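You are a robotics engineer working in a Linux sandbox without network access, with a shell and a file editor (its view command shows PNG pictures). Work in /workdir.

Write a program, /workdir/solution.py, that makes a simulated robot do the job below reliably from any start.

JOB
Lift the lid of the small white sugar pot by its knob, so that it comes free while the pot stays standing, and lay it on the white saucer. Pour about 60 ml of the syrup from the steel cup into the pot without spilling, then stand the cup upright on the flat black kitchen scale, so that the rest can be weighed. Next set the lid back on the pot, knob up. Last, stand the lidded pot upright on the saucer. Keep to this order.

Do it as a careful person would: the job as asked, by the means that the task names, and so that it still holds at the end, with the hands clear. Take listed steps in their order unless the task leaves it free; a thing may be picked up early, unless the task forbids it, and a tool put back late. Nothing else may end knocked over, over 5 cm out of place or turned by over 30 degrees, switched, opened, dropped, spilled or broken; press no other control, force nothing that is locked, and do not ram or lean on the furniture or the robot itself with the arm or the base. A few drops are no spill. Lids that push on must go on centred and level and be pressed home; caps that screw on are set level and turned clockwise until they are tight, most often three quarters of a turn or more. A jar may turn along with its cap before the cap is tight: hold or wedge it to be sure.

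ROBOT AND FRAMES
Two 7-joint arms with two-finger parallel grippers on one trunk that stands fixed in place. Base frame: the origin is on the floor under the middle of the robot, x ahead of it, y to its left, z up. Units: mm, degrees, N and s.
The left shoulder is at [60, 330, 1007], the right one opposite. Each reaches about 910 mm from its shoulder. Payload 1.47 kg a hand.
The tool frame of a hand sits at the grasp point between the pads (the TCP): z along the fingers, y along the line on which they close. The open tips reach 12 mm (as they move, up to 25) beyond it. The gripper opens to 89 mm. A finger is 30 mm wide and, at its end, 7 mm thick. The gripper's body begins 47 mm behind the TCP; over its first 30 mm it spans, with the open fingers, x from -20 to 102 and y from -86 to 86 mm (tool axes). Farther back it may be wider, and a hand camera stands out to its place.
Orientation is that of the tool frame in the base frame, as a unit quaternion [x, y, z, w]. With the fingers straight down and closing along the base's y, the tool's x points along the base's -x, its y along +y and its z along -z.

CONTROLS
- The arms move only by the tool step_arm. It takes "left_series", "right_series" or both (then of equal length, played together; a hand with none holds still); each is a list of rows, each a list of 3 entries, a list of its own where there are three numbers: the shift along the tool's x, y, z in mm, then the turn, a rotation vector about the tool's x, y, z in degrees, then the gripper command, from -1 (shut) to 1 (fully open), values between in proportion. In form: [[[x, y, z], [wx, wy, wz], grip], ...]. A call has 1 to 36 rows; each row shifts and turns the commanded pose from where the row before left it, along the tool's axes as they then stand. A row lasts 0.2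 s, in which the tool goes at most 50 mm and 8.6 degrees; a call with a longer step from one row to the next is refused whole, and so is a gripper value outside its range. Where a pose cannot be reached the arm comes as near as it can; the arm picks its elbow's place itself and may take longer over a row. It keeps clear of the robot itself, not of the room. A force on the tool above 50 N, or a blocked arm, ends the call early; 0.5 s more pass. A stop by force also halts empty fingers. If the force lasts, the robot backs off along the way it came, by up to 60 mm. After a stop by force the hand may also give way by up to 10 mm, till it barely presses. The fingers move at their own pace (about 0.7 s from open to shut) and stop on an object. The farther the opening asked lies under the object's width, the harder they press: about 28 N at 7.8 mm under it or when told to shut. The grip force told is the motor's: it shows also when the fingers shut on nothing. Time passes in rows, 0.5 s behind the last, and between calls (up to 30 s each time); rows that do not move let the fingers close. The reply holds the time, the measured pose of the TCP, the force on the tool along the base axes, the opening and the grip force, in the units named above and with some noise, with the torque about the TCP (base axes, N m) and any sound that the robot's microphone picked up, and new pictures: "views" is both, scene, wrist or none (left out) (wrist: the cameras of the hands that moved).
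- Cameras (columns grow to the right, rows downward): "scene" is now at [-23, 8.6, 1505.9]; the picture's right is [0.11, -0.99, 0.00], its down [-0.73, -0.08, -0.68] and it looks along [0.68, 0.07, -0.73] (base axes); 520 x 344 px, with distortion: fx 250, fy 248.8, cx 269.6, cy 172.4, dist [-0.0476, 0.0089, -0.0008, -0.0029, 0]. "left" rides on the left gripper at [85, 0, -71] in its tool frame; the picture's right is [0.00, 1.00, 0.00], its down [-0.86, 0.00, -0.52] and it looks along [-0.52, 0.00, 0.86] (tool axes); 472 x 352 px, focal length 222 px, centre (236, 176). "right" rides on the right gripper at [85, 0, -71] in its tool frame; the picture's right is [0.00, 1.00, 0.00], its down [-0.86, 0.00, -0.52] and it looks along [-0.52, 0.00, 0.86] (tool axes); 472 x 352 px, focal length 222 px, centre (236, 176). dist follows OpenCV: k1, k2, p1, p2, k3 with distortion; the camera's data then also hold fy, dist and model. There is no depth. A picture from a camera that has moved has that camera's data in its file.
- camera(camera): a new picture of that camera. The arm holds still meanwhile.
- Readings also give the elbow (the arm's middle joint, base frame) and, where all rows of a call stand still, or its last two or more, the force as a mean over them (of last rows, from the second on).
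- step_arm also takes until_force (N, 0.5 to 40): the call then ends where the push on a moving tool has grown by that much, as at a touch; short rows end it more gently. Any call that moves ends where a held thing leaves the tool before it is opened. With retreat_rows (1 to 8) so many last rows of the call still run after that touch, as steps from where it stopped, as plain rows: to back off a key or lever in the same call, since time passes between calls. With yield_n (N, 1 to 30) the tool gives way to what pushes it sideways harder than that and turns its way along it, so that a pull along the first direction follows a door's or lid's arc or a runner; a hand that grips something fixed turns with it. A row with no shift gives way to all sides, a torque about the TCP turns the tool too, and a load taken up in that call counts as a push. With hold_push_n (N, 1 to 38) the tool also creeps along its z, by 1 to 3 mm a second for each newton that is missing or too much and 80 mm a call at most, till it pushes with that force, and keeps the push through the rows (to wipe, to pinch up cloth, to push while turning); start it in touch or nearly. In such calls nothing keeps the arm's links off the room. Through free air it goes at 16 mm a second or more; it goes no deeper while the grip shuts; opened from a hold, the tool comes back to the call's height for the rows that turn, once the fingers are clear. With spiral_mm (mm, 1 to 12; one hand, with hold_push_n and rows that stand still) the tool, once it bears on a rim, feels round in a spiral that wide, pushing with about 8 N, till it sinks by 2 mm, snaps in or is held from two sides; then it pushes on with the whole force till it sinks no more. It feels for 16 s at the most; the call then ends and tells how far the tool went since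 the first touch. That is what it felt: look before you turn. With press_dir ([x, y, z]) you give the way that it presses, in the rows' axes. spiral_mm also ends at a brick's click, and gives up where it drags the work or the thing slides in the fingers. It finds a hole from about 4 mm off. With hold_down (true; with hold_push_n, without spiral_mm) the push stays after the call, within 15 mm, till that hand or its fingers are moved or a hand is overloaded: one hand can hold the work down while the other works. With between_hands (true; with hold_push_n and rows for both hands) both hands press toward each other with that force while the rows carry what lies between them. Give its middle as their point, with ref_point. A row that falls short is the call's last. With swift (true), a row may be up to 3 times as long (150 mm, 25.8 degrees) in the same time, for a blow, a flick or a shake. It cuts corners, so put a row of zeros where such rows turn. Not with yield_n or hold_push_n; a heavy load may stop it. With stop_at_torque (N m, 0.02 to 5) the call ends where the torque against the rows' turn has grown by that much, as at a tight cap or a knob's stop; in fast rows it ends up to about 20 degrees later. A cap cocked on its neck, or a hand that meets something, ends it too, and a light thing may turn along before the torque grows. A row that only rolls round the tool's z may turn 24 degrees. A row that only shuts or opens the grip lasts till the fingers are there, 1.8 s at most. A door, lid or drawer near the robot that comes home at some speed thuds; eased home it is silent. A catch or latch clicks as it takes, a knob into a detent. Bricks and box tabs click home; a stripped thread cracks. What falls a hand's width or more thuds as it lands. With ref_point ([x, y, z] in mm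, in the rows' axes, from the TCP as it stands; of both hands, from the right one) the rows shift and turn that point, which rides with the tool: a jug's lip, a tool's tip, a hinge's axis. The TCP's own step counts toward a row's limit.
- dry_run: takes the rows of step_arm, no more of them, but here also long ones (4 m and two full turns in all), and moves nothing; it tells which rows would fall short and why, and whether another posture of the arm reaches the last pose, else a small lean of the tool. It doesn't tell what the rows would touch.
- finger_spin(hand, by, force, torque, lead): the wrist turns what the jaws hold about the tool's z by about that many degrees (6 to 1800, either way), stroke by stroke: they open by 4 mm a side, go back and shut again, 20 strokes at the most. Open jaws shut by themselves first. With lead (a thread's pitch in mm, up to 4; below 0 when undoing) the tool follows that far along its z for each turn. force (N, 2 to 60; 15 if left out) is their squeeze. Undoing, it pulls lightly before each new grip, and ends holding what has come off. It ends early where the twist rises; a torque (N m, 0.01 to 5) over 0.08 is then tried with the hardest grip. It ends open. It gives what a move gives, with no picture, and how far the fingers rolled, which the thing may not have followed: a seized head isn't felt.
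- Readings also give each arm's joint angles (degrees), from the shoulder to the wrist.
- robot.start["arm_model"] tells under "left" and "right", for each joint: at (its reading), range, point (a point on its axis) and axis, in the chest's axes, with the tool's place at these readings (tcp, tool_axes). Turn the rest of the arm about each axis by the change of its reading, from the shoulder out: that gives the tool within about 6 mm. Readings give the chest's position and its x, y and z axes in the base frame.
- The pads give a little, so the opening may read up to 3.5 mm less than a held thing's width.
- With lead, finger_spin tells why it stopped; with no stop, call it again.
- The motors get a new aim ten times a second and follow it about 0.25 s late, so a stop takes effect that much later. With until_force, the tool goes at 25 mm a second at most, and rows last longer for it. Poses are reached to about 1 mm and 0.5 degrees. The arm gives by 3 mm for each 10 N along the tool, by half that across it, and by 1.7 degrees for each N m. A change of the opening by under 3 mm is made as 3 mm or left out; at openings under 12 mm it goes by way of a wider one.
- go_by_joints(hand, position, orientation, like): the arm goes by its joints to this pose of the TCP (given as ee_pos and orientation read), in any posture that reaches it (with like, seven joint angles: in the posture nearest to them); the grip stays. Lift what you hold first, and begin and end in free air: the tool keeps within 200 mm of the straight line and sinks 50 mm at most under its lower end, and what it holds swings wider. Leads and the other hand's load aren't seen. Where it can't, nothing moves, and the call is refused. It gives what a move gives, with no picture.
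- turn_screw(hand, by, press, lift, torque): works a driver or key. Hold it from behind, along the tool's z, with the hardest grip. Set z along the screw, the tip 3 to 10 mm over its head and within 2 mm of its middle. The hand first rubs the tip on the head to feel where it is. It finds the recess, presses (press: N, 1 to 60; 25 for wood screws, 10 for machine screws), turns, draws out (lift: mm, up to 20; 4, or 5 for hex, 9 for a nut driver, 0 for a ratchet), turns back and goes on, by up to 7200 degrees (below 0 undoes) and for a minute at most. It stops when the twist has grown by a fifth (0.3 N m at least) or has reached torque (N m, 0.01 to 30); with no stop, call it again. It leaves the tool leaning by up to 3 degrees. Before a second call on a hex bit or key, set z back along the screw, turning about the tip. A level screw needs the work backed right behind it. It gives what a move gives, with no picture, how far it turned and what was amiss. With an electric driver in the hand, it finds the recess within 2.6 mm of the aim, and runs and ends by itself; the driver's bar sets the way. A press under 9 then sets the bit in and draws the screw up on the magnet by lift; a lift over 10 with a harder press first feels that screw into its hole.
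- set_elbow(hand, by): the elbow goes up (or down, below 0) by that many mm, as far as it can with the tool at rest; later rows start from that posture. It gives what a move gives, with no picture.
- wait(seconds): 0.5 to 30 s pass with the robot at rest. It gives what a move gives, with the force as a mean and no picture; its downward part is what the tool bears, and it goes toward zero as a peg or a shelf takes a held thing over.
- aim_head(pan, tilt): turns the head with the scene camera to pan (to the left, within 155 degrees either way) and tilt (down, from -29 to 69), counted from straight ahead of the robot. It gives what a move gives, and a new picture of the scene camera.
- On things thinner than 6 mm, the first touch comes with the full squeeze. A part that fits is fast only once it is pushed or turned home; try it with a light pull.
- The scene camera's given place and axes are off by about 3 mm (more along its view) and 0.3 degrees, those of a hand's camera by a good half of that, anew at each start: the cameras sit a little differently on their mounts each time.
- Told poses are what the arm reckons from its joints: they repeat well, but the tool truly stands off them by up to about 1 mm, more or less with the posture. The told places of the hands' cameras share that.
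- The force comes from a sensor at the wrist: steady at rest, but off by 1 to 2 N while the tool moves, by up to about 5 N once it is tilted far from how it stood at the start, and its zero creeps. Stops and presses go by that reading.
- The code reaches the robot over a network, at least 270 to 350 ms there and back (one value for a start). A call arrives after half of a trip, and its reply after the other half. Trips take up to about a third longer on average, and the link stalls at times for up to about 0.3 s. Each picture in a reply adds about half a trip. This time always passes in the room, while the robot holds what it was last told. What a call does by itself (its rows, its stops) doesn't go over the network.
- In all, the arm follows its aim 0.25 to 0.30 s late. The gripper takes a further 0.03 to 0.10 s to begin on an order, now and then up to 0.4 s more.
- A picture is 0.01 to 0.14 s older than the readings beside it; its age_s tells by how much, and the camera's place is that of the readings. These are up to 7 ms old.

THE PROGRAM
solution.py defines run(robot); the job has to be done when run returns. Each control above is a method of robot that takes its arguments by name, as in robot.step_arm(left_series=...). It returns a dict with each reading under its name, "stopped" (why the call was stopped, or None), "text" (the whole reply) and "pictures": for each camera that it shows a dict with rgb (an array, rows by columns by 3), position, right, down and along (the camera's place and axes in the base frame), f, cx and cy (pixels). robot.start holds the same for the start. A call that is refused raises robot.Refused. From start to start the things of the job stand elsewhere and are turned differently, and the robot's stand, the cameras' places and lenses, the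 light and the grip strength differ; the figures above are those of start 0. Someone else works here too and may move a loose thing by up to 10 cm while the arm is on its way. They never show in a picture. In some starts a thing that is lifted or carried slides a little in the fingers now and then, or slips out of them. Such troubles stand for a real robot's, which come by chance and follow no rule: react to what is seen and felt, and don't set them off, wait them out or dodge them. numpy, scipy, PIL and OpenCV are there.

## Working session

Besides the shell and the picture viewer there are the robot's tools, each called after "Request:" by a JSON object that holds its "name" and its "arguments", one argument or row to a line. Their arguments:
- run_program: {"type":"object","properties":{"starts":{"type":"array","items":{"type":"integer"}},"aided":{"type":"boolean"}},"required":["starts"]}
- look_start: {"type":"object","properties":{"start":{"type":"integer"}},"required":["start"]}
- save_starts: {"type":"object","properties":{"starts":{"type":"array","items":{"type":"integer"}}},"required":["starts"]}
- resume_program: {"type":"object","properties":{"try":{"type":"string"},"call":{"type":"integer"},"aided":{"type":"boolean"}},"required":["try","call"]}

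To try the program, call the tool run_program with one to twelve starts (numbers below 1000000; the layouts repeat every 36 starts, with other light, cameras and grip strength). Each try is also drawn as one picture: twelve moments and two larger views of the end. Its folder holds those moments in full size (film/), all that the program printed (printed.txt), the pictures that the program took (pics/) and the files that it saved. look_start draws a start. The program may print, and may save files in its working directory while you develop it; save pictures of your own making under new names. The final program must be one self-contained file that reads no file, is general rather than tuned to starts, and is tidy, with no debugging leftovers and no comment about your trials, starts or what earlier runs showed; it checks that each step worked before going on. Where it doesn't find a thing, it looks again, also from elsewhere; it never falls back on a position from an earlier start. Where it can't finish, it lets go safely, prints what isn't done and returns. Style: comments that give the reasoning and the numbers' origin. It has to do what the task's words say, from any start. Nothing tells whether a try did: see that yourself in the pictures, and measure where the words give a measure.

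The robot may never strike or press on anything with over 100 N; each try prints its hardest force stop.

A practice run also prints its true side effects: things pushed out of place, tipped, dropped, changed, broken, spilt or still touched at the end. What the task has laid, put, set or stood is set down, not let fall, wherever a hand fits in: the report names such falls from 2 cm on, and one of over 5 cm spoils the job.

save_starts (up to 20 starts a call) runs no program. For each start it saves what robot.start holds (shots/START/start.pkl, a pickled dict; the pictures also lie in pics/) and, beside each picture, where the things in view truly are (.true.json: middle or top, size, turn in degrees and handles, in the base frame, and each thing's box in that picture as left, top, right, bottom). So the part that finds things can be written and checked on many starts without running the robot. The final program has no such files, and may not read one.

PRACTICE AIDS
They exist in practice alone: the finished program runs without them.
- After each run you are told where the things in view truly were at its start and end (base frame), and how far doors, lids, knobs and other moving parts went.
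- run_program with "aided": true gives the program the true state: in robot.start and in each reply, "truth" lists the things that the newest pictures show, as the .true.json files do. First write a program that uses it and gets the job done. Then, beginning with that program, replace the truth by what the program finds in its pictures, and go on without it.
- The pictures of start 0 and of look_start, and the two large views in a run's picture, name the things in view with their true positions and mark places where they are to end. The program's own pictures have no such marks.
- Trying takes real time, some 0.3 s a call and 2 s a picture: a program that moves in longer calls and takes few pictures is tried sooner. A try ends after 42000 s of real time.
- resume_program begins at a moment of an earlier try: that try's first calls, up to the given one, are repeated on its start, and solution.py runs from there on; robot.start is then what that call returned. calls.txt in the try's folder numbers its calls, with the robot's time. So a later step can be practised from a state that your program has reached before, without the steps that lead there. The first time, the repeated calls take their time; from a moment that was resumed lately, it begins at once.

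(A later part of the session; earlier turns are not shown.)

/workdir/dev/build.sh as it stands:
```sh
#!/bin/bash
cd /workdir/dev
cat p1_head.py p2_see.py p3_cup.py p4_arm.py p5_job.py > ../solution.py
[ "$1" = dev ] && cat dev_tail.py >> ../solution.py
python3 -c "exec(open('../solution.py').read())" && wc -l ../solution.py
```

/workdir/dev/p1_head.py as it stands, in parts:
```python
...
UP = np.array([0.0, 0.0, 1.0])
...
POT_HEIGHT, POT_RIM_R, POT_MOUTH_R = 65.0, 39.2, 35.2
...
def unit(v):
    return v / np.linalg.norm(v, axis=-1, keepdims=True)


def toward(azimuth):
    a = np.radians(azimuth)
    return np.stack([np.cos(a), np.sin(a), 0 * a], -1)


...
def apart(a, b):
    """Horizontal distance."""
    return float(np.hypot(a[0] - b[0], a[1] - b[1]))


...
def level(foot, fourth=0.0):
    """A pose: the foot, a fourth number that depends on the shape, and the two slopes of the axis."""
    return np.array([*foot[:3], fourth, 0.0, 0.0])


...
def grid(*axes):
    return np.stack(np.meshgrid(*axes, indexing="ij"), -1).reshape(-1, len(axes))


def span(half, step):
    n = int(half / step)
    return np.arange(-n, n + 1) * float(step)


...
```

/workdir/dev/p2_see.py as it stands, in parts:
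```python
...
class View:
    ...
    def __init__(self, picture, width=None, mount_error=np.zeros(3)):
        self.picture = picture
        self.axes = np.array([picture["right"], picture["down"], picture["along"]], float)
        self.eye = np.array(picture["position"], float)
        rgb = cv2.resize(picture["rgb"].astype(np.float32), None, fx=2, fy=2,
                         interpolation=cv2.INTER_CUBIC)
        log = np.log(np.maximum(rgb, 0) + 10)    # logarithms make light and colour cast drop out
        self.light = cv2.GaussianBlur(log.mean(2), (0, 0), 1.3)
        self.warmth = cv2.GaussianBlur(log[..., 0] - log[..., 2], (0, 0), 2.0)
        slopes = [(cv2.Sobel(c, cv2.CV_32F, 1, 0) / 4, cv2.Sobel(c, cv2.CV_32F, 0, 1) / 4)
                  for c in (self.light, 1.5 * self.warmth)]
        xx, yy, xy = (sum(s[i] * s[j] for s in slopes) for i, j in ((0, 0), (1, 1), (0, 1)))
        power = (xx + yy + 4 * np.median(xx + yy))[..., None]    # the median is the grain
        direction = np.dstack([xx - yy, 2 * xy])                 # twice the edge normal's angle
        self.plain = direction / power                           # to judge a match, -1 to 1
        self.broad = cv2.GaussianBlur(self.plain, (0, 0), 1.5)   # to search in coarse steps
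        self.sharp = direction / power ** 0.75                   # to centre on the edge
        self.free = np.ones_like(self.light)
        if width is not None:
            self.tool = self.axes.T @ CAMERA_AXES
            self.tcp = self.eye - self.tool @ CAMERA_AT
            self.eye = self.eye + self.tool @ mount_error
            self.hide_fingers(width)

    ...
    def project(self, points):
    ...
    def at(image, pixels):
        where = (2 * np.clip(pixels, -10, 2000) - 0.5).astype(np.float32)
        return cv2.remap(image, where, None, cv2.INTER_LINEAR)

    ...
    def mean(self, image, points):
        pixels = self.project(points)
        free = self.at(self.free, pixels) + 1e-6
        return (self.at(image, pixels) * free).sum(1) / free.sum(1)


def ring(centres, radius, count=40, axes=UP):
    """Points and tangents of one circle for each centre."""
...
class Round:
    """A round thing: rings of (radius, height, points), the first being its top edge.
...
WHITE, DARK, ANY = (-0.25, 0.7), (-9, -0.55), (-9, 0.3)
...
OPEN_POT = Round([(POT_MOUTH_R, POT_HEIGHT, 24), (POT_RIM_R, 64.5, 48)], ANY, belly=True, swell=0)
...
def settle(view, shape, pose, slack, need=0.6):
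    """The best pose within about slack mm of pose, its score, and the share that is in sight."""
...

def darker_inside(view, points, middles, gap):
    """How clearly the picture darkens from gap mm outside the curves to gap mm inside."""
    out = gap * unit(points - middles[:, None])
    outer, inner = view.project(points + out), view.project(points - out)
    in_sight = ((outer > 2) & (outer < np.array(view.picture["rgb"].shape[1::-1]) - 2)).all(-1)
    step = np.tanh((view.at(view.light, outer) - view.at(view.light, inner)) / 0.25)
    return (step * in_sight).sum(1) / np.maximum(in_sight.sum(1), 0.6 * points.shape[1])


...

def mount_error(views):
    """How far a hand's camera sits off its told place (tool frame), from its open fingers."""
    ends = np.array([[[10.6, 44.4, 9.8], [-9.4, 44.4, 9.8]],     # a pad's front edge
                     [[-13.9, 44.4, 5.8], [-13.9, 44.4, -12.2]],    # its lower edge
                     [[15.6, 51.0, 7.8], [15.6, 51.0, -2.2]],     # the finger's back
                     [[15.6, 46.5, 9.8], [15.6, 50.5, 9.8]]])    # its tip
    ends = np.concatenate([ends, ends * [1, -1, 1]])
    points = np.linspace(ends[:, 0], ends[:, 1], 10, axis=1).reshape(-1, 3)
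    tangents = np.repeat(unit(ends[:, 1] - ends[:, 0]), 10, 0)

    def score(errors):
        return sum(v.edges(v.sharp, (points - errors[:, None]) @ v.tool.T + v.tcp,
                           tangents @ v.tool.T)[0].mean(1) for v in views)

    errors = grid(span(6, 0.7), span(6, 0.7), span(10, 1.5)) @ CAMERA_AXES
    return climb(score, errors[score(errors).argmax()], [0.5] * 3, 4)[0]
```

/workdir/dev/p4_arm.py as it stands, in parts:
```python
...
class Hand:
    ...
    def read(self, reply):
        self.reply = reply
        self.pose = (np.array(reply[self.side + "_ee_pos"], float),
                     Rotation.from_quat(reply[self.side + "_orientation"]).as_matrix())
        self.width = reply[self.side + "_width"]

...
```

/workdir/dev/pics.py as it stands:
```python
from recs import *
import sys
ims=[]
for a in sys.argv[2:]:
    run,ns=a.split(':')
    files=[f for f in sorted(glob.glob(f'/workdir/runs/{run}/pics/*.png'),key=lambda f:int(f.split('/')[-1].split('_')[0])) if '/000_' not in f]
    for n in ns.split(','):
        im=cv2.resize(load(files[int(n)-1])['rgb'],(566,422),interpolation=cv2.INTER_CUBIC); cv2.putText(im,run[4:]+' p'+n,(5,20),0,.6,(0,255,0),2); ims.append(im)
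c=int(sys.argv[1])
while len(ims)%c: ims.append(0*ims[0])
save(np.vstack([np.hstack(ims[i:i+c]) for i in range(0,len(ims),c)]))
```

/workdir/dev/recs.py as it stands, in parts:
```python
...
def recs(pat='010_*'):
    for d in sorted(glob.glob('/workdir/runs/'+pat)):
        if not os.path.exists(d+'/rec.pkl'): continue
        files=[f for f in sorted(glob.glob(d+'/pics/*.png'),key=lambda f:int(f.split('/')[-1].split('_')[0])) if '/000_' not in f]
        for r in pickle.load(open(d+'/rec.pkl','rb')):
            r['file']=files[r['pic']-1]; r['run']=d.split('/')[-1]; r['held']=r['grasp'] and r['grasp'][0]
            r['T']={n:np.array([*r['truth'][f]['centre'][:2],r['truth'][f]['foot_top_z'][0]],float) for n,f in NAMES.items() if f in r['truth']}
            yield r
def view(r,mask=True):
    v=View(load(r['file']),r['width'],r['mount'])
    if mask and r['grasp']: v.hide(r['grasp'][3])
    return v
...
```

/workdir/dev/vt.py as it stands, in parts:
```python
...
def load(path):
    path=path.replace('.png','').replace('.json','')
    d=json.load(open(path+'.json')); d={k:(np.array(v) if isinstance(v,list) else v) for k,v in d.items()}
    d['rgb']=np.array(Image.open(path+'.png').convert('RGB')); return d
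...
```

View /tmp/a.png

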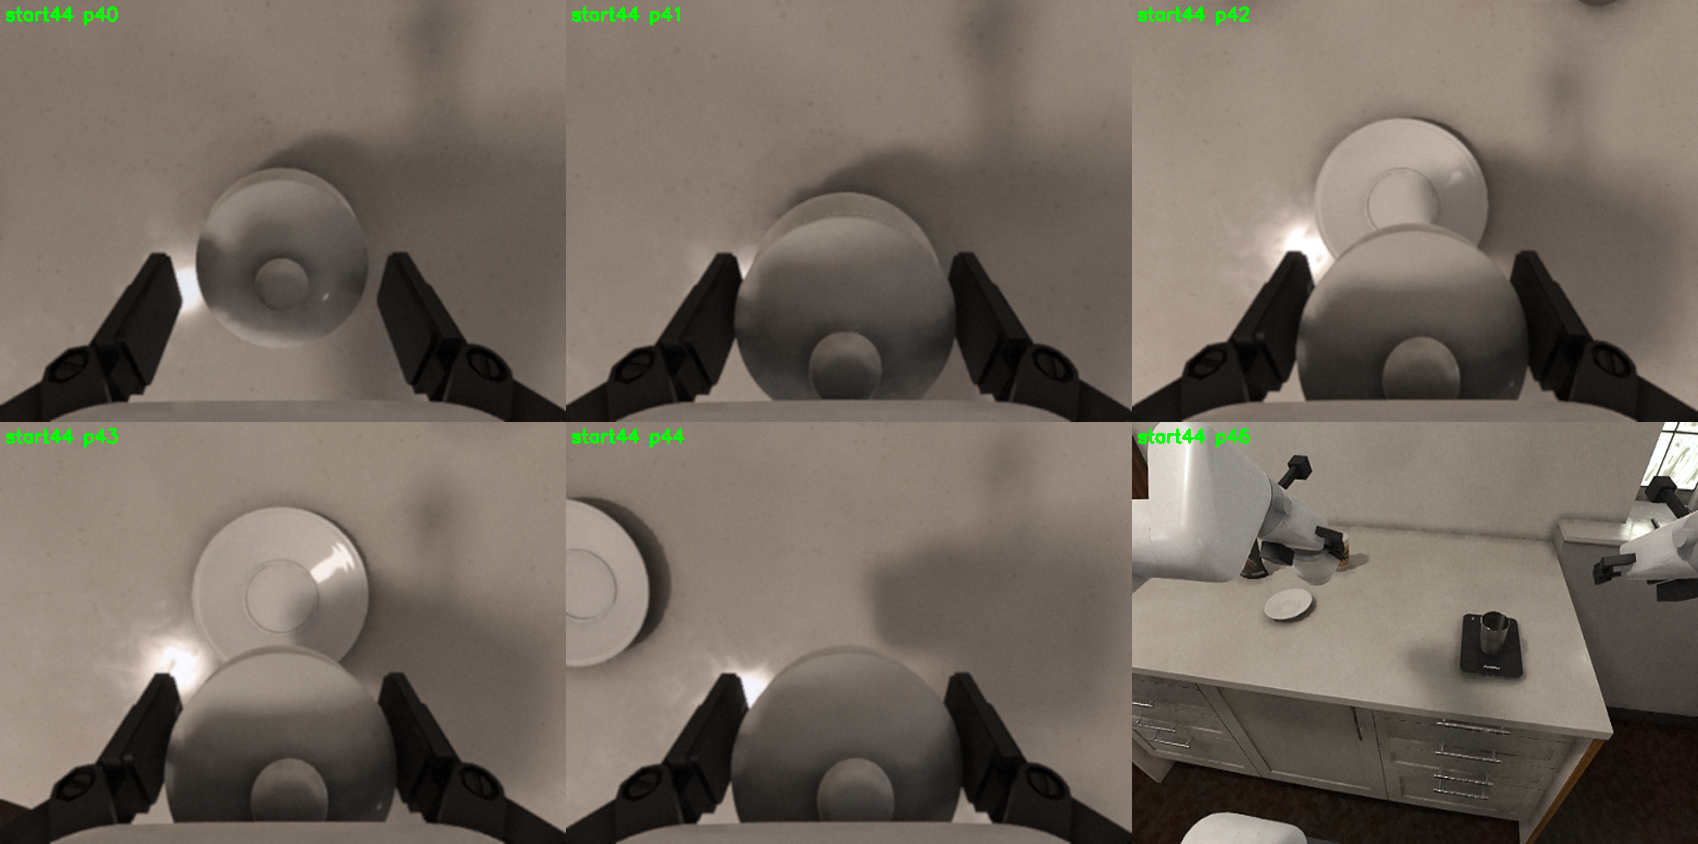

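```bash
cd /workdir; for s in 2 6 34 43 46; do echo == $s; grep -E "read_cup|still_in|tip |take .* cup|take .* pot|find_held_lid|lower" runs/012_start$s/dev.log | cut -c1-170; done
```

```text
== 2
47s c22 p8 find_held_lid shift [0.  0.9 0.4] sc 0.88 foot [628.2 418.1 932.3] w [19.6] T[628, 417, 931]t1
53s c25 p8 lower lid over 1.0 dxy [ 0.3 -0.2] F [-0.7, -0.1, 0.3] w 19.6
82s c42 p14 take left cup w 69.9 gf 23.4 pitch 45 spare 439 q [18.7, -23.7, 2.1, 166.2, 7.0, -7.3, -5.1] mount [0.3 0.6 0.2]
89s c47 p16 read_cup shift [-0.2  0.6  0.8] tilt [-0.2 -0.1] depth 36.5 V 149.6 sc 1.00 0.92 foot [668.8 157.7 914.6] T[669, 157, 913]t1
95s c49 p17 still_in_place True rim 2.2 sc 1.00 tilt 40.9 pot 1.3 sc 0.54 lip z 1018 q6 21.7 T[676, 197, 952]t43
100s c51 p18 still_in_place True rim 3.2 sc 1.00 tilt 50.5 pot 1.1 sc 0.43 lip z 1005 q6 28.8 T[675, 196, 949]t53
102s c53 p19 still_in_place True rim 2.6 sc 1.00 tilt 53.1 pot 5.2 sc 0.35 lip z 1002 q6 30.8 T[676, 195, 950]t55
104s c55 p20 still_in_place True rim 2.8 sc 1.00 tilt 55.5 pot 1.3 sc 0.31 lip z 1002 q6 32.5 T[675, 196, 952]t58
106s c57 p21 still_in_place True rim 2.4 sc 1.00 tilt 57.7 pot 5.1 sc 0.34 lip z 1000 q6 34.8 T[676, 197, 953]t60
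122s c62 p21 tip True way [17.7 82.7] radial -7 to 60.2
125s c64 p22 read_cup shift [ 2.2  1.6 -0.9] tilt [0.2 2. ] depth 56.4 V 82.9 sc 1.00 0.95 foot [669.8 155.2 906.9] T[670, 156, 905]t2
134s c68 p24 read_cup shift [-0.2 -0.1  0.4] tilt [0.6 0. ] depth 56.2 V 83.3 sc 1.00 0.95 foot [558.8 -76.1 931.9] T[558, -77, 932]t1
142s c70 p24 lower cup over -0.3 dxy [-0.1 -0.3] F [-0.3, -0.3, 0.1] w 69.2
169s c88 p30 find_held_lid shift [-0.4  0.  -0.2] sc 0.84 foot [604.4 260.4 975.6] w [19.6] T[604, 260, 976]t0
177s c91 p30 lower lid over -0.5 dxy [-0.1 -0.1] F [-0.5, -0.1, 0.2] w 19.6
200s c106 p35 take left pot w 84.4 gf 23.0 pitch 25 spare 173 q [-121.7, -26.3, 122.9, 107.0, 36.8, 36.7, -24.2] mount [0.3 0.6 0.2]
204s c108 p36 find_held_lid shift [ 4.1  0.9 -2.1] sc 0.70 foot [578.1 411.2 995.5] w [82.8] T[580, 411, 984]t11
212s c111 p36 lower pot over 7.8 dxy [0.3 0.1] F [-0.4, -0.4, -4.1] w 82.8
== 6
47s c21 p8 find_held_lid shift [0.4 0.3 0.2] sc 0.84 foot [681.6 280.8 932.5] w [19.6] T[681, 281, 932]t0
53s c24 p8 lower lid over 0.2 dxy [0.5 0.3] F [0.1, -0.3, 0.3] w 19.6
80s c41 p14 take left cup w 69.7 gf 28.0 pitch 45 spare 69 q [23.6, 45.0, 10.6, 75.7, -18.4, 15.7, 12.2] mount [-0.4 -0.1  0.8]
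88s c46 p16 read_cup shift [-0.1 -0.9  2. ] tilt [-0.9 -0.8] depth 36.5 V 149.6 sc 1.00 0.92 foot [543.9  14.7 916.8] T[543, 14, 915]t1
94s c48 p17 still_in_place True rim 0.5 sc 1.00 tilt 41.1 pot 0.5 sc 0.56 lip z 1017 q6 10.6 T[559, 51, 949]t42
99s c50 p18 still_in_place True rim 0.2 sc 1.00 tilt 50.7 pot 1.7 sc 0.55 lip z 1007 q6 9.3 T[559, 51, 949]t52
101s c52 p19 still_in_place True rim 0.5 sc 1.00 tilt 52.8 pot 1.4 sc 0.46 lip z 1006 q6 8.6 T[559, 50, 950]t54
103s c54 p20 still_in_place True rim 1.3 sc 1.00 tilt 55.6 pot 1.8 sc 0.45 lip z 1003 q6 8.2 T[559, 51, 951]t56
105s c56 p21 still_in_place True rim 1.4 sc 1.00 tilt 57.4 pot 1.6 sc 0.50 lip z 1003 q6 8.2 T[559, 51, 954]t59
121s c61 p21 tip True way [ 1.3 66.3] radial -24 to 60.2
124s c63 p22 read_cup shift [ 0.2  0.7 -0.5] tilt [-0.1  0.9] depth 53.9 V 91.0 sc 1.00 0.93 foot [543.9  13.5 908.6] T[543, 14, 906]t1
133s c67 p24 read_cup shift [-0.1  0.3  0.1] tilt [ 0.1 -0.7] depth 53.5 V 92.3 sc 1.00 0.92 foot [ 472.  -213.   931.1] T[472, -214, 929]t0
141s c69 p24 lower cup over 1.5 dxy [0.6 0.1] F [-0.9, -0.5, -0.8] w 69.1
169s c87 p30 find_held_lid shift [0.7 0.2 1.6] sc 0.76 foot [513.6 131.3 978.1] w [19.6] T[513, 131, 977]t0
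176s c90 p30 lower lid over 1.4 dxy [ 0.3 -0.5] F [0.3, -0.2, 0.5] w 19.6
200s c106 p35 take left pot w 86.0 gf 27.7 pitch 25 spare 223 q [17.5, 6.1, 6.4, 121.2, -1.1, 27.7, 0.9] mount [-0.4 -0.1  0.8]
204s c108 p36 find_held_lid shift [  4.9  -1.  -14.6] sc 0.78 foot [630.2 284.6 983.3] w [77.9] T[631, 285, 981]t2
213s c111 p36 lower pot over 2.7 dxy [0.1 0.1] F [0.3, -0.4, -2.2] w 77.9
== 34
47s c22 p8 find_held_lid shift [ 2.5 -1.5  0.1] sc 0.88 foot [142.4 595.8 932.2] w [19.2] T[139, 594, 932]t0
53s c25 p8 lower lid over 0.4 dxy [1.  0.4] F [0.0, -0.5, 1.1] w 19.2
80s c42 p14 take left cup w 69.9 gf 24.9 pitch 45 spare 292 q [-12.1, 5.8, -2.6, 136.7, -8.8, -7.8, 8.0] mount [-0.1 -0.1 -0.2]
89s c47 p16 read_cup shift [ 3.  -1.   2.2] tilt [ 0.6 -0.1] depth 36.4 V 150.0 sc 0.98 0.92 foot [367.8 375.  918.4] T[364, 374, 916]t0
95s c49 p17 still_in_place True rim 1.1 sc 0.97 tilt 40.7 pot 1.4 sc 0.50 lip z 1018 q6 54.1 T[344, 411, 942]t41
99s c51 p18 still_in_place True rim 0.8 sc 0.96 tilt 50.6 pot 0.8 sc 0.49 lip z 1009 q6 52.7 T[343, 411, 942]t51
101s c53 p19 still_in_place True rim 0.4 sc 0.97 tilt 52.9 pot 1.0 sc 0.46 lip z 1008 q6 51.8 T[345, 411, 943]t53
104s c55 p20 still_in_place True rim 0.9 sc 0.97 tilt 55.1 pot 0.7 sc 0.44 lip z 1006 q6 51.4 T[344, 412, 943]t56
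106s c57 p21 still_in_place True rim 0.7 sc 0.96 tilt 57.9 pot 1.6 sc 0.36 lip z 1004 q6 51.0 T[343, 412, 945]t58
121s c62 p21 tip True way [ 51.2 116.2] radial 27 to 60.1
123s c64 p22 read_cup shift [-0.7  0.1  0. ] tilt [0.  0.2] depth 53.5 V 92.3 sc 0.98 0.94 foot [364.8 377.1 908.4] T[361, 376, 906]t1
133s c68 p24 read_cup shift [ 0.2  0.7 -0.2] tilt [0.5 0. ] depth 53.0 V 93.9 sc 0.97 0.93 foot [470.8 175.1 931.8] T[469, 177, 929]t0
141s c71 p24 lower cup over 2.0 dxy [ 0.  -0.3] F [-0.8, 1.4, 0.5] w 69.9
168s c89 p30 find_held_lid shift [ 1.1 -1.8  0.6] sc 0.84 foot [257.9 425.4 978.2] w [19.2] T[254, 426, 977]t1
175s c92 p30 lower lid over 0.6 dxy [ 0.2 -0.1] F [-0.7, 0.0, 0.7] w 19.2
197s c107 p35 take left pot w 84.7 gf 24.8 pitch 25 spare 460 q [24.0, -77.8, -42.5, 165.3, -58.2, 70.1, 43.4] mount [-0.1 -0.1 -0.2]
201s c109 p36 find_held_lid shift [ 1.8 -1.9  0.2] sc 0.87 foot [126.9 542.6 996.7] w [84.7] T[124, 541, 996]t0
209s c112 p36 lower pot over 1.3 dxy [-0.1  0.8] F [0.2, -0.5, -2.8] w 84.7
== 43
48s c21 p8 find_held_lid shift [-0.9  0.5 -0.5] sc 0.82 foot [607.1 364.3 930.4] w [19.5] T[609, 363, 931]t1
54s c24 p8 lower lid over 0.0 dxy [ 0.5 -0.3] F [0.2, 0.1, 1.1] w 19.5
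83s c42 p14 take left cup w 68.3 gf 27.9 pitch 45 spare 211 q [16.4, 19.0, 3.1, 118.2, -8.7, -2.4, 7.0] mount [-0.1  0.2  0.4]
91s c47 p16 read_cup shift [ 0.7  0.3 -0.3] tilt [ 1.1 -0.9] depth 36.4 V 150.0 sc 1.00 0.87 foot [553.5  57.7 924.6] T[555, 55, 924]t1
98s c49 p17 still_in_place True rim 0.7 sc 0.99 tilt 41.1 pot 1.4 sc 0.50 lip z 1016 q6 5.8 T[555, 97, 947]t42
102s c51 p18 still_in_place True rim 0.6 sc 0.99 tilt 50.6 pot 5.6 sc 0.37 lip z 1006 q6 4.3 T[555, 96, 946]t51
104s c53 p19 still_in_place True rim 0.4 sc 0.99 tilt 52.8 pot 5.2 sc 0.32 lip z 1005 q6 6.8 T[555, 97, 947]t53
107s c55 p20 still_in_place True rim 0.5 sc 0.99 tilt 55.3 pot 5.7 sc 0.35 lip z 1002 q6 8.3 T[555, 96, 948]t56
109s c57 p21 still_in_place True rim 0.6 sc 1.00 tilt 57.7 pot 5.3 sc 0.31 lip z 1001 q6 13.5 T[555, 97, 949]t58
126s c62 p21 tip True way [25.1 90.1] radial -20 to 60.1
128s c64 p22 read_cup shift [-0.1  0.4  0.5] tilt [-0.   0.6] depth 53.2 V 93.1 sc 0.99 0.88 foot [554.9  57.2 909. ] T[555, 56, 907]t1
138s c68 p24 read_cup shift [ 0.  -1.5 -0. ] tilt [ 1.4 -0.9] depth 53.0 V 93.9 sc 1.00 0.88 foot [ 441.8 -163.8  930.8] T[442, -166, 929]t2
147s c70 p24 lower cup over -0.4 dxy [0.7 1. ] F [0.7, 0.3, 2.1] w 68.3
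176s c88 p30 find_held_lid shift [0.1 0.7 0. ] sc 0.75 foot [483.6 177.2 976. ] w [19.5] T[485, 176, 975]t1
184s c91 p30 lower lid over 0.1 dxy [ 0.5 -0.5] F [0.7, 0.4, 0.7] w 19.5
209s c107 p35 take left pot w 85.1 gf 27.8 pitch 25 spare 265 q [104.9, -15.6, -83.4, 129.3, -30.8, 30.1, 22.4] mount [-0.1  0.2  0.4]
214s c109 p36 find_held_lid shift [-4.2 -0.4 -1.9] sc 0.73 foot [549.3 359.5 995.7] w [85.1] T[551, 359, 997]t0
223s c112 p36 lower pot over -0.9 dxy [ 0.4 -0.2] F [-0.2, 0.5, -1.8] w 85.1
== 46
51s c21 p8 find_held_lid shift [-1.7 -1.  -1.9] sc 0.88 foot [773.3 416.6 930.5] w [19.1] T[774, 417, 931]t0
57s c24 p8 lower lid over -0.8 dxy [ 0.5 -0.1] F [0.1, -0.1, 1.0] w 19.1
87s c44 p14 take left cup w 68.4 gf 28.2 pitch 58 spare 129 q [0.5, 45.6, 36.3, 95.8, -18.5, -8.5, -13.4] mount [ 0.   0.  -0.3]
95s c49 p16 read_cup shift [ 0.1 -0.5 -0.3] tilt [-0.8 -0.7] depth 36.1 V 150.9 sc 0.97 0.90 foot [731.2   9.  916.5] T[730, 8, 916]t1
102s c51 p17 still_in_place True rim 0.3 sc 0.99 tilt 40.7 pot 2.3 sc 0.66 lip z 1022 q6 11.9 T[744, 49, 951]t41
106s c53 p18 still_in_place True rim 0.7 sc 0.99 tilt 50.5 pot 6.3 sc 0.39 lip z 1007 q6 14.8 T[743, 48, 945]t51
108s c55 p19 still_in_place True rim 0.5 sc 0.99 tilt 52.6 pot 6.1 sc 0.39 lip z 1007 q6 15.8 T[744, 49, 947]t53
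111s c57 p20 still_in_place True rim 0.3 sc 0.99 tilt 55.0 pot 6.8 sc 0.36 lip z 1005 q6 17.0 T[743, 49, 947]t55
113s c59 p21 still_in_place True rim 0.4 sc 0.99 tilt 57.6 pot 6.0 sc 0.35 lip z 1004 q6 18.9 T[744, 49, 949]t58
129s c64 p21 tip True way [ 6.8 71.8] radial -18 to 59.9
132s c66 p22 read_cup shift [ 0.4  0.4 -0.4] tilt [-0.1  0. ] depth 51.8 V 98.0 sc 0.98 0.93 foot [731.2   9.  907.7] T[731, 9, 907]t1
139s c68 p23 still_in_place True rim 0.3 sc 0.99 tilt 51.5 pot 6.0 sc 0.47 lip z 1006 q6 13.7 T[744, 50, 945]t52
158s c73 p23 tip True way [ 6.8 71.8] radial -18 to 61.3
160s c75 p24 read_cup shift [-0.2  0.1  0.3] tilt [0.2 0. ] depth 54.2 V 89.8 sc 0.99 0.92 foot [730.6  10.1 908.7] T[730, 10, 908]t1
170s c79 p26 read_cup shift [-0.5 -0.6  0.1] tilt [-0.8  0.4] depth 54.9 V 87.8 sc 1.00 0.87 foot [ 641.8 -223.1  931.8] T[641, -222, 932]t0
178s c81 p26 lower cup over -0.1 dxy [-0.3  0.1] F [0.0, 0.1, 1.0] w 68.0
210s c99 p32 find_held_lid shift [-0.3 -0.2 -0.1] sc 0.74 foot [688.1 123.1 975.8] w [19.1] T[689, 123, 976]t0
219s c102 p32 lower lid over -0.3 dxy [-0.2  0.1] F [0.3, -0.1, 1.3] w 19.1
244s c118 p37 take left pot w 85.3 gf 27.7 pitch 25 spare 63 q [24.2, 38.7, -8.8, 73.7, 7.9, 43.1, -4.0] mount [ 0.   0.  -0.3]
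251s c120 p38 find_held_lid shift [-3.6 -0.6 -0.5] sc 0.69 foot [718.  408.1 997. ] w [85.3] T[719, 408, 998]t0
260s c123 p38 lower pot over 1.2 dxy [0.6 0.2] F [0.4, -0.1, -1.2] w 85.3
```

```bash
cd /workdir; cat > solution.py <<'E'
def run(robot):
    def show(r):
        print({k: r[k] for k in ('t','left_ee_pos','left_wrist_force','left_ft_torque','left_width','left_gripper_force')}, r.get('stopped'))
        for t in r.get('truth') or []:
            if 'bowl' in t['name']: print('  ', t['name'], t['centre'], t['foot_top_z'], t['tilt'])
    show(robot.start); print(robot.start.get('text','')[:600])
    show(robot.wait(seconds=1))
    show(robot.camera(camera='left'))
    show(robot.wait(seconds=2))
    show(robot.camera(camera='scene'))
E
```

```text
(no output)
```

Request:
{"name": "resume_program", "arguments": {
  "try": "runs/012_start44",
  "call": 129,
  "aided": true
}}

```text
start 44: the program crashed; ended at 249 s after 2 calls; force stops 0; side effects: sugar bowl is still touched; sugar bowl lid is still touched; picture: runs/013_start44/film.png
truly, at the start (base frame, mm): sugar bowl lid middle [680.0, 289.0, 976.0], turned 0.0 degrees; saucer middle [728.0, 576.0, 910.0], turned -59.0 degrees; steel grounds cup middle [638.0, 118.0, 943.0], turned 107.0 degrees; sugar bowl middle [680.0, 289.0, 932.0], turned 0.0 degrees; kitchen scale pan top [612.0, -81.0, 918.0], turned 90.0 degrees; kitchen scale middle [630.0, -81.0, 909.0], turned 90.0 degrees
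truly, at the end (base frame, mm): sugar bowl lid middle [679.0, 324.0, 976.0], turned -37.0 degrees; saucer middle [728.0, 576.0, 910.0], turned -58.0 degrees; steel grounds cup middle [613.0, -80.0, 961.0], turned 91.0 degrees; sugar bowl middle [680.0, 324.0, 933.0], turned 4.0 degrees; kitchen scale pan top [612.0, -81.0, 918.0], turned 90.0 degrees; kitchen scale middle [630.0, -81.0, 909.0], turned 90.0 degrees; paper cup middle [980.0, 619.0, 956.0], turned 40.0 degrees; top near back drawers near drawer middle [692.0, -48.0, 778.0], slid to 0.0 (shut 0.0, open 475.0)
truly, parts that move: kitchen scale tare button slides from 0 (shut) to 2 (open) mm: -0 at the start, -0 to -0 on the way, -0 at the end; top near back drawers near drawer slides from 0 (shut) to 475 (open) mm: 0 at the start, 0 to 0 on the way, 0 at the end; second near back drawers near drawer slides from 0 (shut) to 475 (open) mm: 0 at the start, 0 to 0 on the way, 0 at the end
{'t': 246.7, 'left_ee_pos': [686.5, 322.1, 976.6], 'left_wrist_force': [1.2, -2.0, 0.8], 'left_ft_torque': [0.1, 0.09, 0.04], 'left_width': 77.5, 'left_gripper_force': 27.0} stopped in row 5 (left hand): the held thing left the tool; the commanded pose is now the measured one
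   sugar bowl lid [679.0, 324.0, 976.0] [958.0, 994.0] 0
   sugar bowl [680.0, 324.0, 933.0] [900.0, 965.0] 0
t: 246.7
left_ee_pos: [686.5, 322.1, 976.6]
left_orientation: [0.976, -0.008, 0.217, 0.002]
left_wrist_force: [1.2, -2.0, 0.8]
left_ft_torque: [0.1, 0.09, 0.04]
left_width: 77.5
left_gripper_force: 27.0
left_joint angles: [-5.7, 13.8, 6.8, 107.5, -2.8, 33.7, 1.7]
left_elbow: [179.9, 335.8, 1278.9]
right_ee_pos: [421.2, -499.4, 1250.1]
right_orientation: [0.902, -0.203, 0.373, 0.084]
right_wrist_force: [0.2, 0.0, 0.4]
right_ft_torque: [-0.01, 0.12, 0.02]
right_width: 88.8
right_gripper_force: 0.1
right_joint angles: [-15.6, -43.2, -5.6, 126.6, -8.7, 51.9, 6.7]
right_elbow: [-98.2, -291.1, 1256.
{'t': 248.5, 'left_ee_pos': [686.5, 322.0, 976.5], 'left_wrist_force': [0.7, -1.2, -0.5], 'left_ft_torque': [0.11, 0.03, 0.01], 'left_width': 77.5, 'left_gripper_force': 27.5} None
   sugar bowl lid [679.0, 324.0, 976.0] [958.0, 994.0] 0
   sugar bowl [680.0, 324.0, 933.0] [900.0, 965.0] 0
Traceback (most recent call last):
  File "solution.py", line 8, in run
    show(robot.camera(camera='left'))
    ~~~~^^^^^^^^^^^^^^^^^^^^^^^^^^^^^
  File "solution.py", line 3, in show
    print({k: r[k] for k in ('t','left_ee_pos','left_wrist_force','left_ft_torque','left_width','left_gripper_force')}, r.get('stopped'))
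              ~^^^
KeyError: 't'
```

```bash
cd /workdir; for d in runs/009* runs/010* runs/011*; do echo == $d $(grep -E "take .* pot" $d/dev.log | cut -c1-70 | sed 's/.*take//') '|' $(grep -E "find_held_lid" $d/dev.log | tail -1 | sed 's/.*shift//' | cut -c1-100) '|' $(grep -E "lower pot" $d/dev.log | sed 's/.*over//' | cut -c1-80); done 2>/dev/null; python3 - <<'E'
import json,glob
f=sorted(glob.glob('/workdir/shots/0/pics/*true.json'))[0]
for t in json.load(open(f)) if isinstance(json.load(open(f)),list) else json.load(open(f)).get('things',[]):
    if 'bowl' in t['name']: print(t)
E
```

```text
== runs/009_start0 the sugar pot the sugar pot | |
== runs/010_start1 left pot w 84.0 gf 27.6 pitch 25 spare 174 q [-36.9 | | 1.2 dxy [-0.1 0.2] F [0.6, -0.5, -2.2] w 84.0
== runs/010_start2 left pot w 84.4 gf 23.1 pitch 25 spare 183 q [-125. left pot w 84.4 gf 22.4 pitch 25 spare 191 q [-120. | | 11.3 dxy [-0.3 0.1] F [-0.7, -0.1, -2.8] w 79.1 13.4 dxy [ 0.3 -0.1] F [0.4, 0.6, -1.8] w 77.5 2.1 dxy [0.5 0.1] F [-0.6, 0.1, -3.1] w 84.0
== runs/010_start3 left pot w 84.4 gf 20.8 pitch 25 spare 235 q [16.2 | | 1.3 dxy [-0.3 -0.1] F [-0.1, -1.9, -0.8] w 84.0
== runs/010_start4 left pot w 83.2 gf 27.7 pitch 25 spare 190 q [1.5, | | 1.6 dxy [-0.1 -0.4] F [0.4, -0.2, -2.4] w 83.2
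== runs/010_start5 left pot w 84.5 gf 28.2 pitch 25 spare 226 q [8.6, left pot w 84.0 gf 27.6 pitch 25 spare 305 q [4.6, | | 12.9 dxy [-0.2 -0. ] F [0.8, 0.3, -2.0] w 77.7 11.9 dxy [0.5 0.4] F [0.6, 0.0, -1.1] w 77.7 1.2 dxy [ 0.3 -0.1] F [0.5, 0.1, -2.0] w 84.0
== runs/010_start6 left pot w 84.4 gf 27.9 pitch 25 spare 235 q [18.9, left pot w 84.8 gf 27.9 pitch 55 spare 242 q [22.6, | | 11.8 dxy [-0.7 0.3] F [-0.2, -0.4, 0.1] w 77.9 12.8 dxy [0.4 0.4] F [0.3, 0.3, -0.2] w 77.9
== runs/011_start19 left pot w 84.3 gf 27.4 pitch 25 spare 108 q [7.6, | [-3.5 0.6 -1.2] sc 0.82 foot [462.6 341.4 997.5] w [84.3] T[463, 342, 997]t0 | 1.2 dxy [ 0.1 -0. ] F [-0.1, -0.5, -1.3] w 84.3
== runs/011_start2 | [-0.1 0.5 -0.8] sc 0.93 foot [629.2 418.4 931.6] w [19.6] T[629, 418, 932]t0 |
== runs/011_start21 left pot w 84.4 gf 27.6 pitch 25 spare 167 q [9.8, | [-4.1 -2.5 -1.1] sc 0.91 foot [482.9 450.9 997.7] w [84.4] T[484, 451, 998]t0 | 0.2 dxy [-0.3 0.5] F [0.5, -0.3, -1.7] w 84.4
== runs/011_start29 left pot w 85.1 gf 22.5 pitch 26 spare 177 q [-50.7 | [ 0.3 -0.8 -1.1] sc 0.93 foot [476.1 535.3 997.9] w [85.1] T[476, 536, 998]t1 | 0.1 dxy [-0.4 1. ] F [0.4, 0.0, -2.2] w 85.1
== runs/011_start3 left pot w 84.8 gf 21.3 pitch 25 spare 223 q [5.7, | [-3.5 0. -1.4] sc 0.80 foot [506.2 378.8 997.9] w [84.8] T[508, 379, 998]t1 | 0.1 dxy [ 0.2 -0.4] F [-0.3, -0.8, -1.1] w 84.8
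== runs/011_start34 left pot w 84.7 gf 24.7 pitch 25 spare 460 q [22.6, | [ 1.4 -2.8 0.4] sc 0.90 foot [125.4 541.9 998.2] w [84.7] T[122, 541, 998]t0 | 1.5 dxy [0.2 0.1] F [0.0, -0.6, -2.8] w 84.7
== runs/011_start6 the pot the pot left pot w 85.7 gf 27.7 pitch 25 spare 222 q [15.9, | [ 4.6 0. -13.9] sc 0.79 foot [629.5 284.8 983.5] w [77.9] T[630, 285, 981]t2 | 3.0 dxy [0.6 0.7] F [0.4, -0.2, -2.5] w 77.9
== runs/011_start9 left pot w 84.0 gf 27.8 pitch 35 spare 73 q [15.8, | [-0.7 -1.5 -1.5] sc 0.86 foot [784.3 222.1 995.7] w [84.0] T[785, 224, 996]t1 | -0.1 dxy [0.3 0.6] F [-0.3, 0.0, -2.0] w 84.0
{'name': 'sugar bowl lid', 'centre': [580.0, 100.0, 976.0], 'size': [78.0, 78.0, 36.0], 'yaw': 0.0, 'tilt': 0, 'foot_top_z': [958.0, 994.0], 'handles': [[580.0, 100.0, 990.0]], 'box': [158, 211, 193, 238]}
{'name': 'sugar bowl', 'centre': [580.0, 100.0, 932.0], 'size': [89.0, 89.0, 65.0], 'yaw': 0.0, 'tilt': 0, 'foot_top_z': [900.0, 965.0], 'box': [160, 197, 198, 227]}
```

```bash
cd /workdir/dev; ./build.sh dev; cat recs.py; python3 pics.py 3 012_start46:17,18,21 012_start43:17,18,21
```

```text
1445 ../solution.py
import glob,pickle,os
from vt import *
exec(open('/workdir/dev/p1_head.py').read()+open('/workdir/dev/p2_see.py').read()+open('/workdir/dev/p3_cup.py').read())
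np.set_printoptions(precision=1,suppress=True,linewidth=200)
NAMES={'pot': 'sugar bowl', 'lid': 'sugar bowl lid', 'cup': 'steel grounds cup', 'saucer': 'saucer', 'scale': 'kitchen scale'}
def recs(pat='010_*'):
    for d in sorted(glob.glob('/workdir/runs/'+pat)):
        if not os.path.exists(d+'/rec.pkl'): continue
        files=[f for f in sorted(glob.glob(d+'/pics/*.png'),key=lambda f:int(f.split('/')[-1].split('_')[0])) if '/000_' not in f]
        for r in pickle.load(open(d+'/rec.pkl','rb')):
            r['file']=files[r['pic']-1]; r['run']=d.split('/')[-1]; r['held']=r['grasp'] and r['grasp'][0]
            r['T']={n:np.array([*r['truth'][f]['centre'][:2],r['truth'][f]['foot_top_z'][0]],float) for n,f in NAMES.items() if f in r['truth']}
            yield r
def view(r,mask=True):
    v=View(load(r['file']),r['width'],r['mount'])
    if mask and r['grasp']: v.hide(r['grasp'][3])
    return v
def draw(v,sh,pose,col=(0,255,0),im=None,s=4):
    if im is None: im=cv2.resize(v.picture['rgb'],None,fx=s,fy=s,interpolation=cv2.INTER_CUBIC)
    P,T,W=sh.outline(v,pose[None])
    for (x,y),w in zip(v.project(P[0])*s,W[0]):
        if w: cv2.circle(im,(int(x),int(y)),2,col,-1)
    return im
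def crop(v,im,pose,h,s=4,r=300):
    x,y=np.clip((v.project(pose[:3]+h*UP)*s).astype(int),0,[472*s,352*s]); im=np.pad(im,((r,r),(r,r),(0,0))); return im[y:y+2*r,x:x+2*r]
```

View /tmp/a.png

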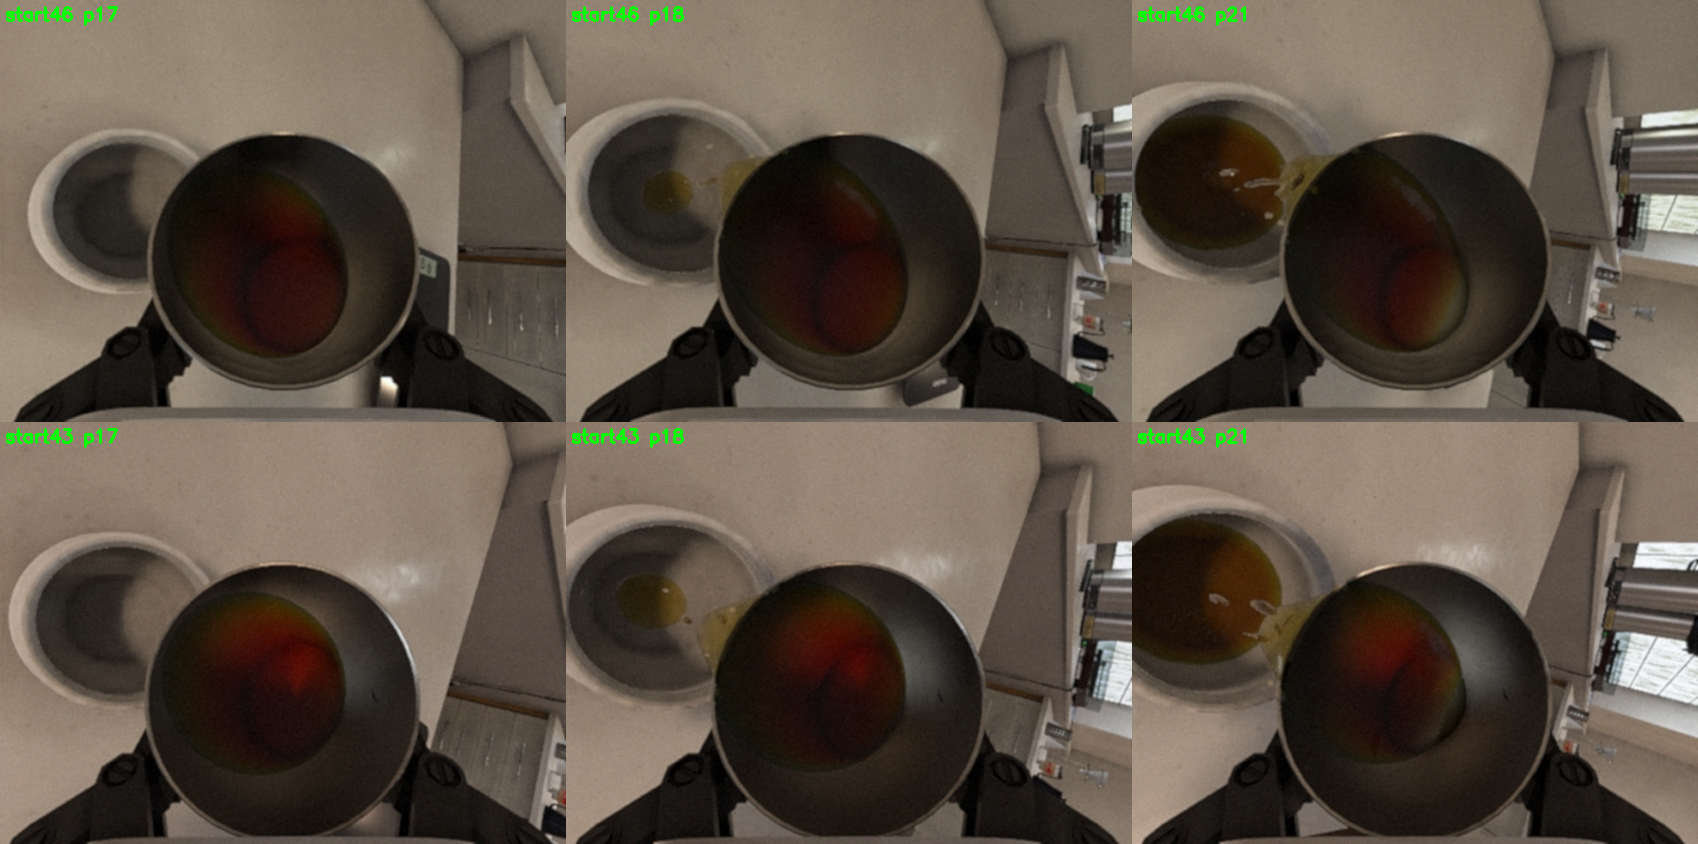

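```bash
cd /workdir/dev; cat > t16.py <<'E'
from recs import *
rng=np.random.default_rng(0)
A=[];B=[]
MOUTH=Round(OPEN_POT.rings[:1],ANY,swell=0)
for r in list(recs('011_*'))+list(recs('012_*')):
    if r['held']!='cup': continue
    axes=r['pose'][1]@r['grasp'][1].T
    tilt=np.degrees(np.arccos(axes[2,2]))
    if tilt<30: continue
    v=view(r); pot=r['poses']['pot']; pot=level(pot[:3])
    def sc(p):
        m=p[:3]+POT_HEIGHT*UP+grid(span(4,2),span(4,2),[0])
        d=darker_inside(v,ring(m,POT_MOUTH_R-0.7)[0],m,2.5).max()
        # masked version
        pts=ring(m,POT_MOUTH_R-0.7)[0]; out=2.5*unit(pts-m[:,None]); o,i=v.project(pts+out),v.project(pts-out)
        free=v.at(v.free,o)*v.at(v.free,i); st=np.tanh((v.at(v.light,o)-v.at(v.light,i))/.25)
        d2=((st*free).sum(1)/np.maximum(free.sum(1),16)).max()
        return d,d2,settle(v,OPEN_POT,p,7,.4)[1],settle(v,MOUTH,p,5,.4)[1]
    A.append((*sc(pot),tilt))
    for _ in range(4):
        B.append(sc(level(pot[:3]+rng.uniform(20,100)*toward(rng.uniform(0,360)))))
A=np.array(A);B=np.array(B)
np.set_printoptions(precision=2)
print(len(A)); print('true',np.percentile(A[:,:4],[0,5,50],axis=0)); print('false',np.percentile(B,[50,90,97,100],axis=0))
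E
python3 t16.py
```

```text
72
true [[0.42 0.58 0.31 0.37]
 [0.45 0.63 0.34 0.44]
 [0.57 0.82 0.46 0.59]]
false [[0.12 0.04 0.06 0.08]
 [0.28 0.26 0.15 0.21]
 [0.38 0.4  0.22 0.28]
 [0.42 0.57 0.34 0.47]]
```

```bash
cd /workdir/dev; python3 - <<'E'
import re
s=open('p2_see.py').read()
old=s[s.index('def darker_inside'):s.index('def mount_error')]
new='''def darker_inside(view, points, middles, gap, free=None, need=0.6):
    """How clearly the picture darkens from gap mm outside the curves to gap mm inside.

    Only points within the mask free count, and the share need of them has to be there.
    """
    out = gap * unit(points - middles[:, None])
    outer, inner = view.project(points + out), view.project(points - out)
    free = view.whole if free is None else free
    seen = view.at(free, outer) * view.at(free, inner)
    step = np.tanh((view.at(view.light, outer) - view.at(view.light, inner)) / 0.25)
    return (step * seen).sum(1) / np.maximum(seen.sum(1), need * points.shape[1])


def looks_open(view, pot):
    """Whether the pot's bright rim and shaded mouth show within 4 mm of their place."""
    mouths = pot[:3] + grid(span(4, 2), span(4, 2), [POT_HEIGHT])
    return darker_inside(view, ring(mouths, POT_MOUTH_R - 0.7)[0], mouths, 2.5, view.free, 0.4).max() > 0.45


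'''
s=s.replace(old,new).replace("        self.free = np.ones_like(self.light)\n","        self.whole, self.free = np.ones_like(self.light), np.ones_like(self.light)\n")
open('p2_see.py','w').write(s)
E
cat > t17.py <<'E'
from recs import *
A=[];B=[]
for r in list(recs('011_*'))+list(recs('012_*')):
    if 'pot' not in r['poses'] or 'pot' not in r['T'] or apart(r['T']['pot'],r['poses']['pot'])>6: continue
    v=view(r); pot=r['poses']['pot']; m=pot[:3]+grid(span(4,2),span(4,2),[POT_HEIGHT])
    fr=v.at(v.free,v.project(ring(m[12:13],36)[0])).mean()
    if fr<.4: continue
    d=darker_inside(v,ring(m,POT_MOUTH_R-0.7)[0],m,2.5,v.free,.4).max()
    (A if r['open'] else B).append((d,fr,np.linalg.norm(v.eye-m[12]),r['run'],r['pic']))
print(len(A),len(B)); [print(x) for x in sorted(A)[:6]]; print(); [print(x) for x in sorted(B)[-6:]]
E
python3 t17.py
```

```text
231 127
(np.float32(0.5785162), np.float32(0.6), np.float64(116.10262927408363), '012_start34', 21)
(np.float32(0.6013513), np.float32(0.6), np.float64(115.13846957649437), '011_start34', 22)
(np.float32(0.60242987), np.float32(0.55), np.float64(115.10337971391183), '012_start6', 21)
(np.float32(0.63389415), np.float32(0.5757812), np.float64(117.85408536827711), '011_start34', 21)
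(np.float32(0.63509864), np.float32(0.5765625), np.float64(117.44874544690245), '012_start34', 20)
(np.float32(0.64592224), np.float32(0.55), np.float64(115.51800854227857), '011_start6', 22)

(np.float32(0.36015847), np.float32(0.6695312), np.float64(104.44574260653613), '011_start21', 36)
(np.float32(0.3719147), np.float32(0.70058596), np.float64(105.14823965186174), '012_start2', 35)
(np.float32(0.37721583), np.float32(1.0), np.float64(124.37383056843832), '012_start44', 40)
(np.float32(0.43035465), np.float32(1.0), np.float64(123.77175955207059), '012_start2', 34)
(np.float32(0.4406252), np.float32(0.7259766), np.float64(104.06789715380651), '012_start44', 41)
(np.float32(0.501169), np.float32(0.6991211), np.float64(106.38572736088729), '011_start29', 37)
```

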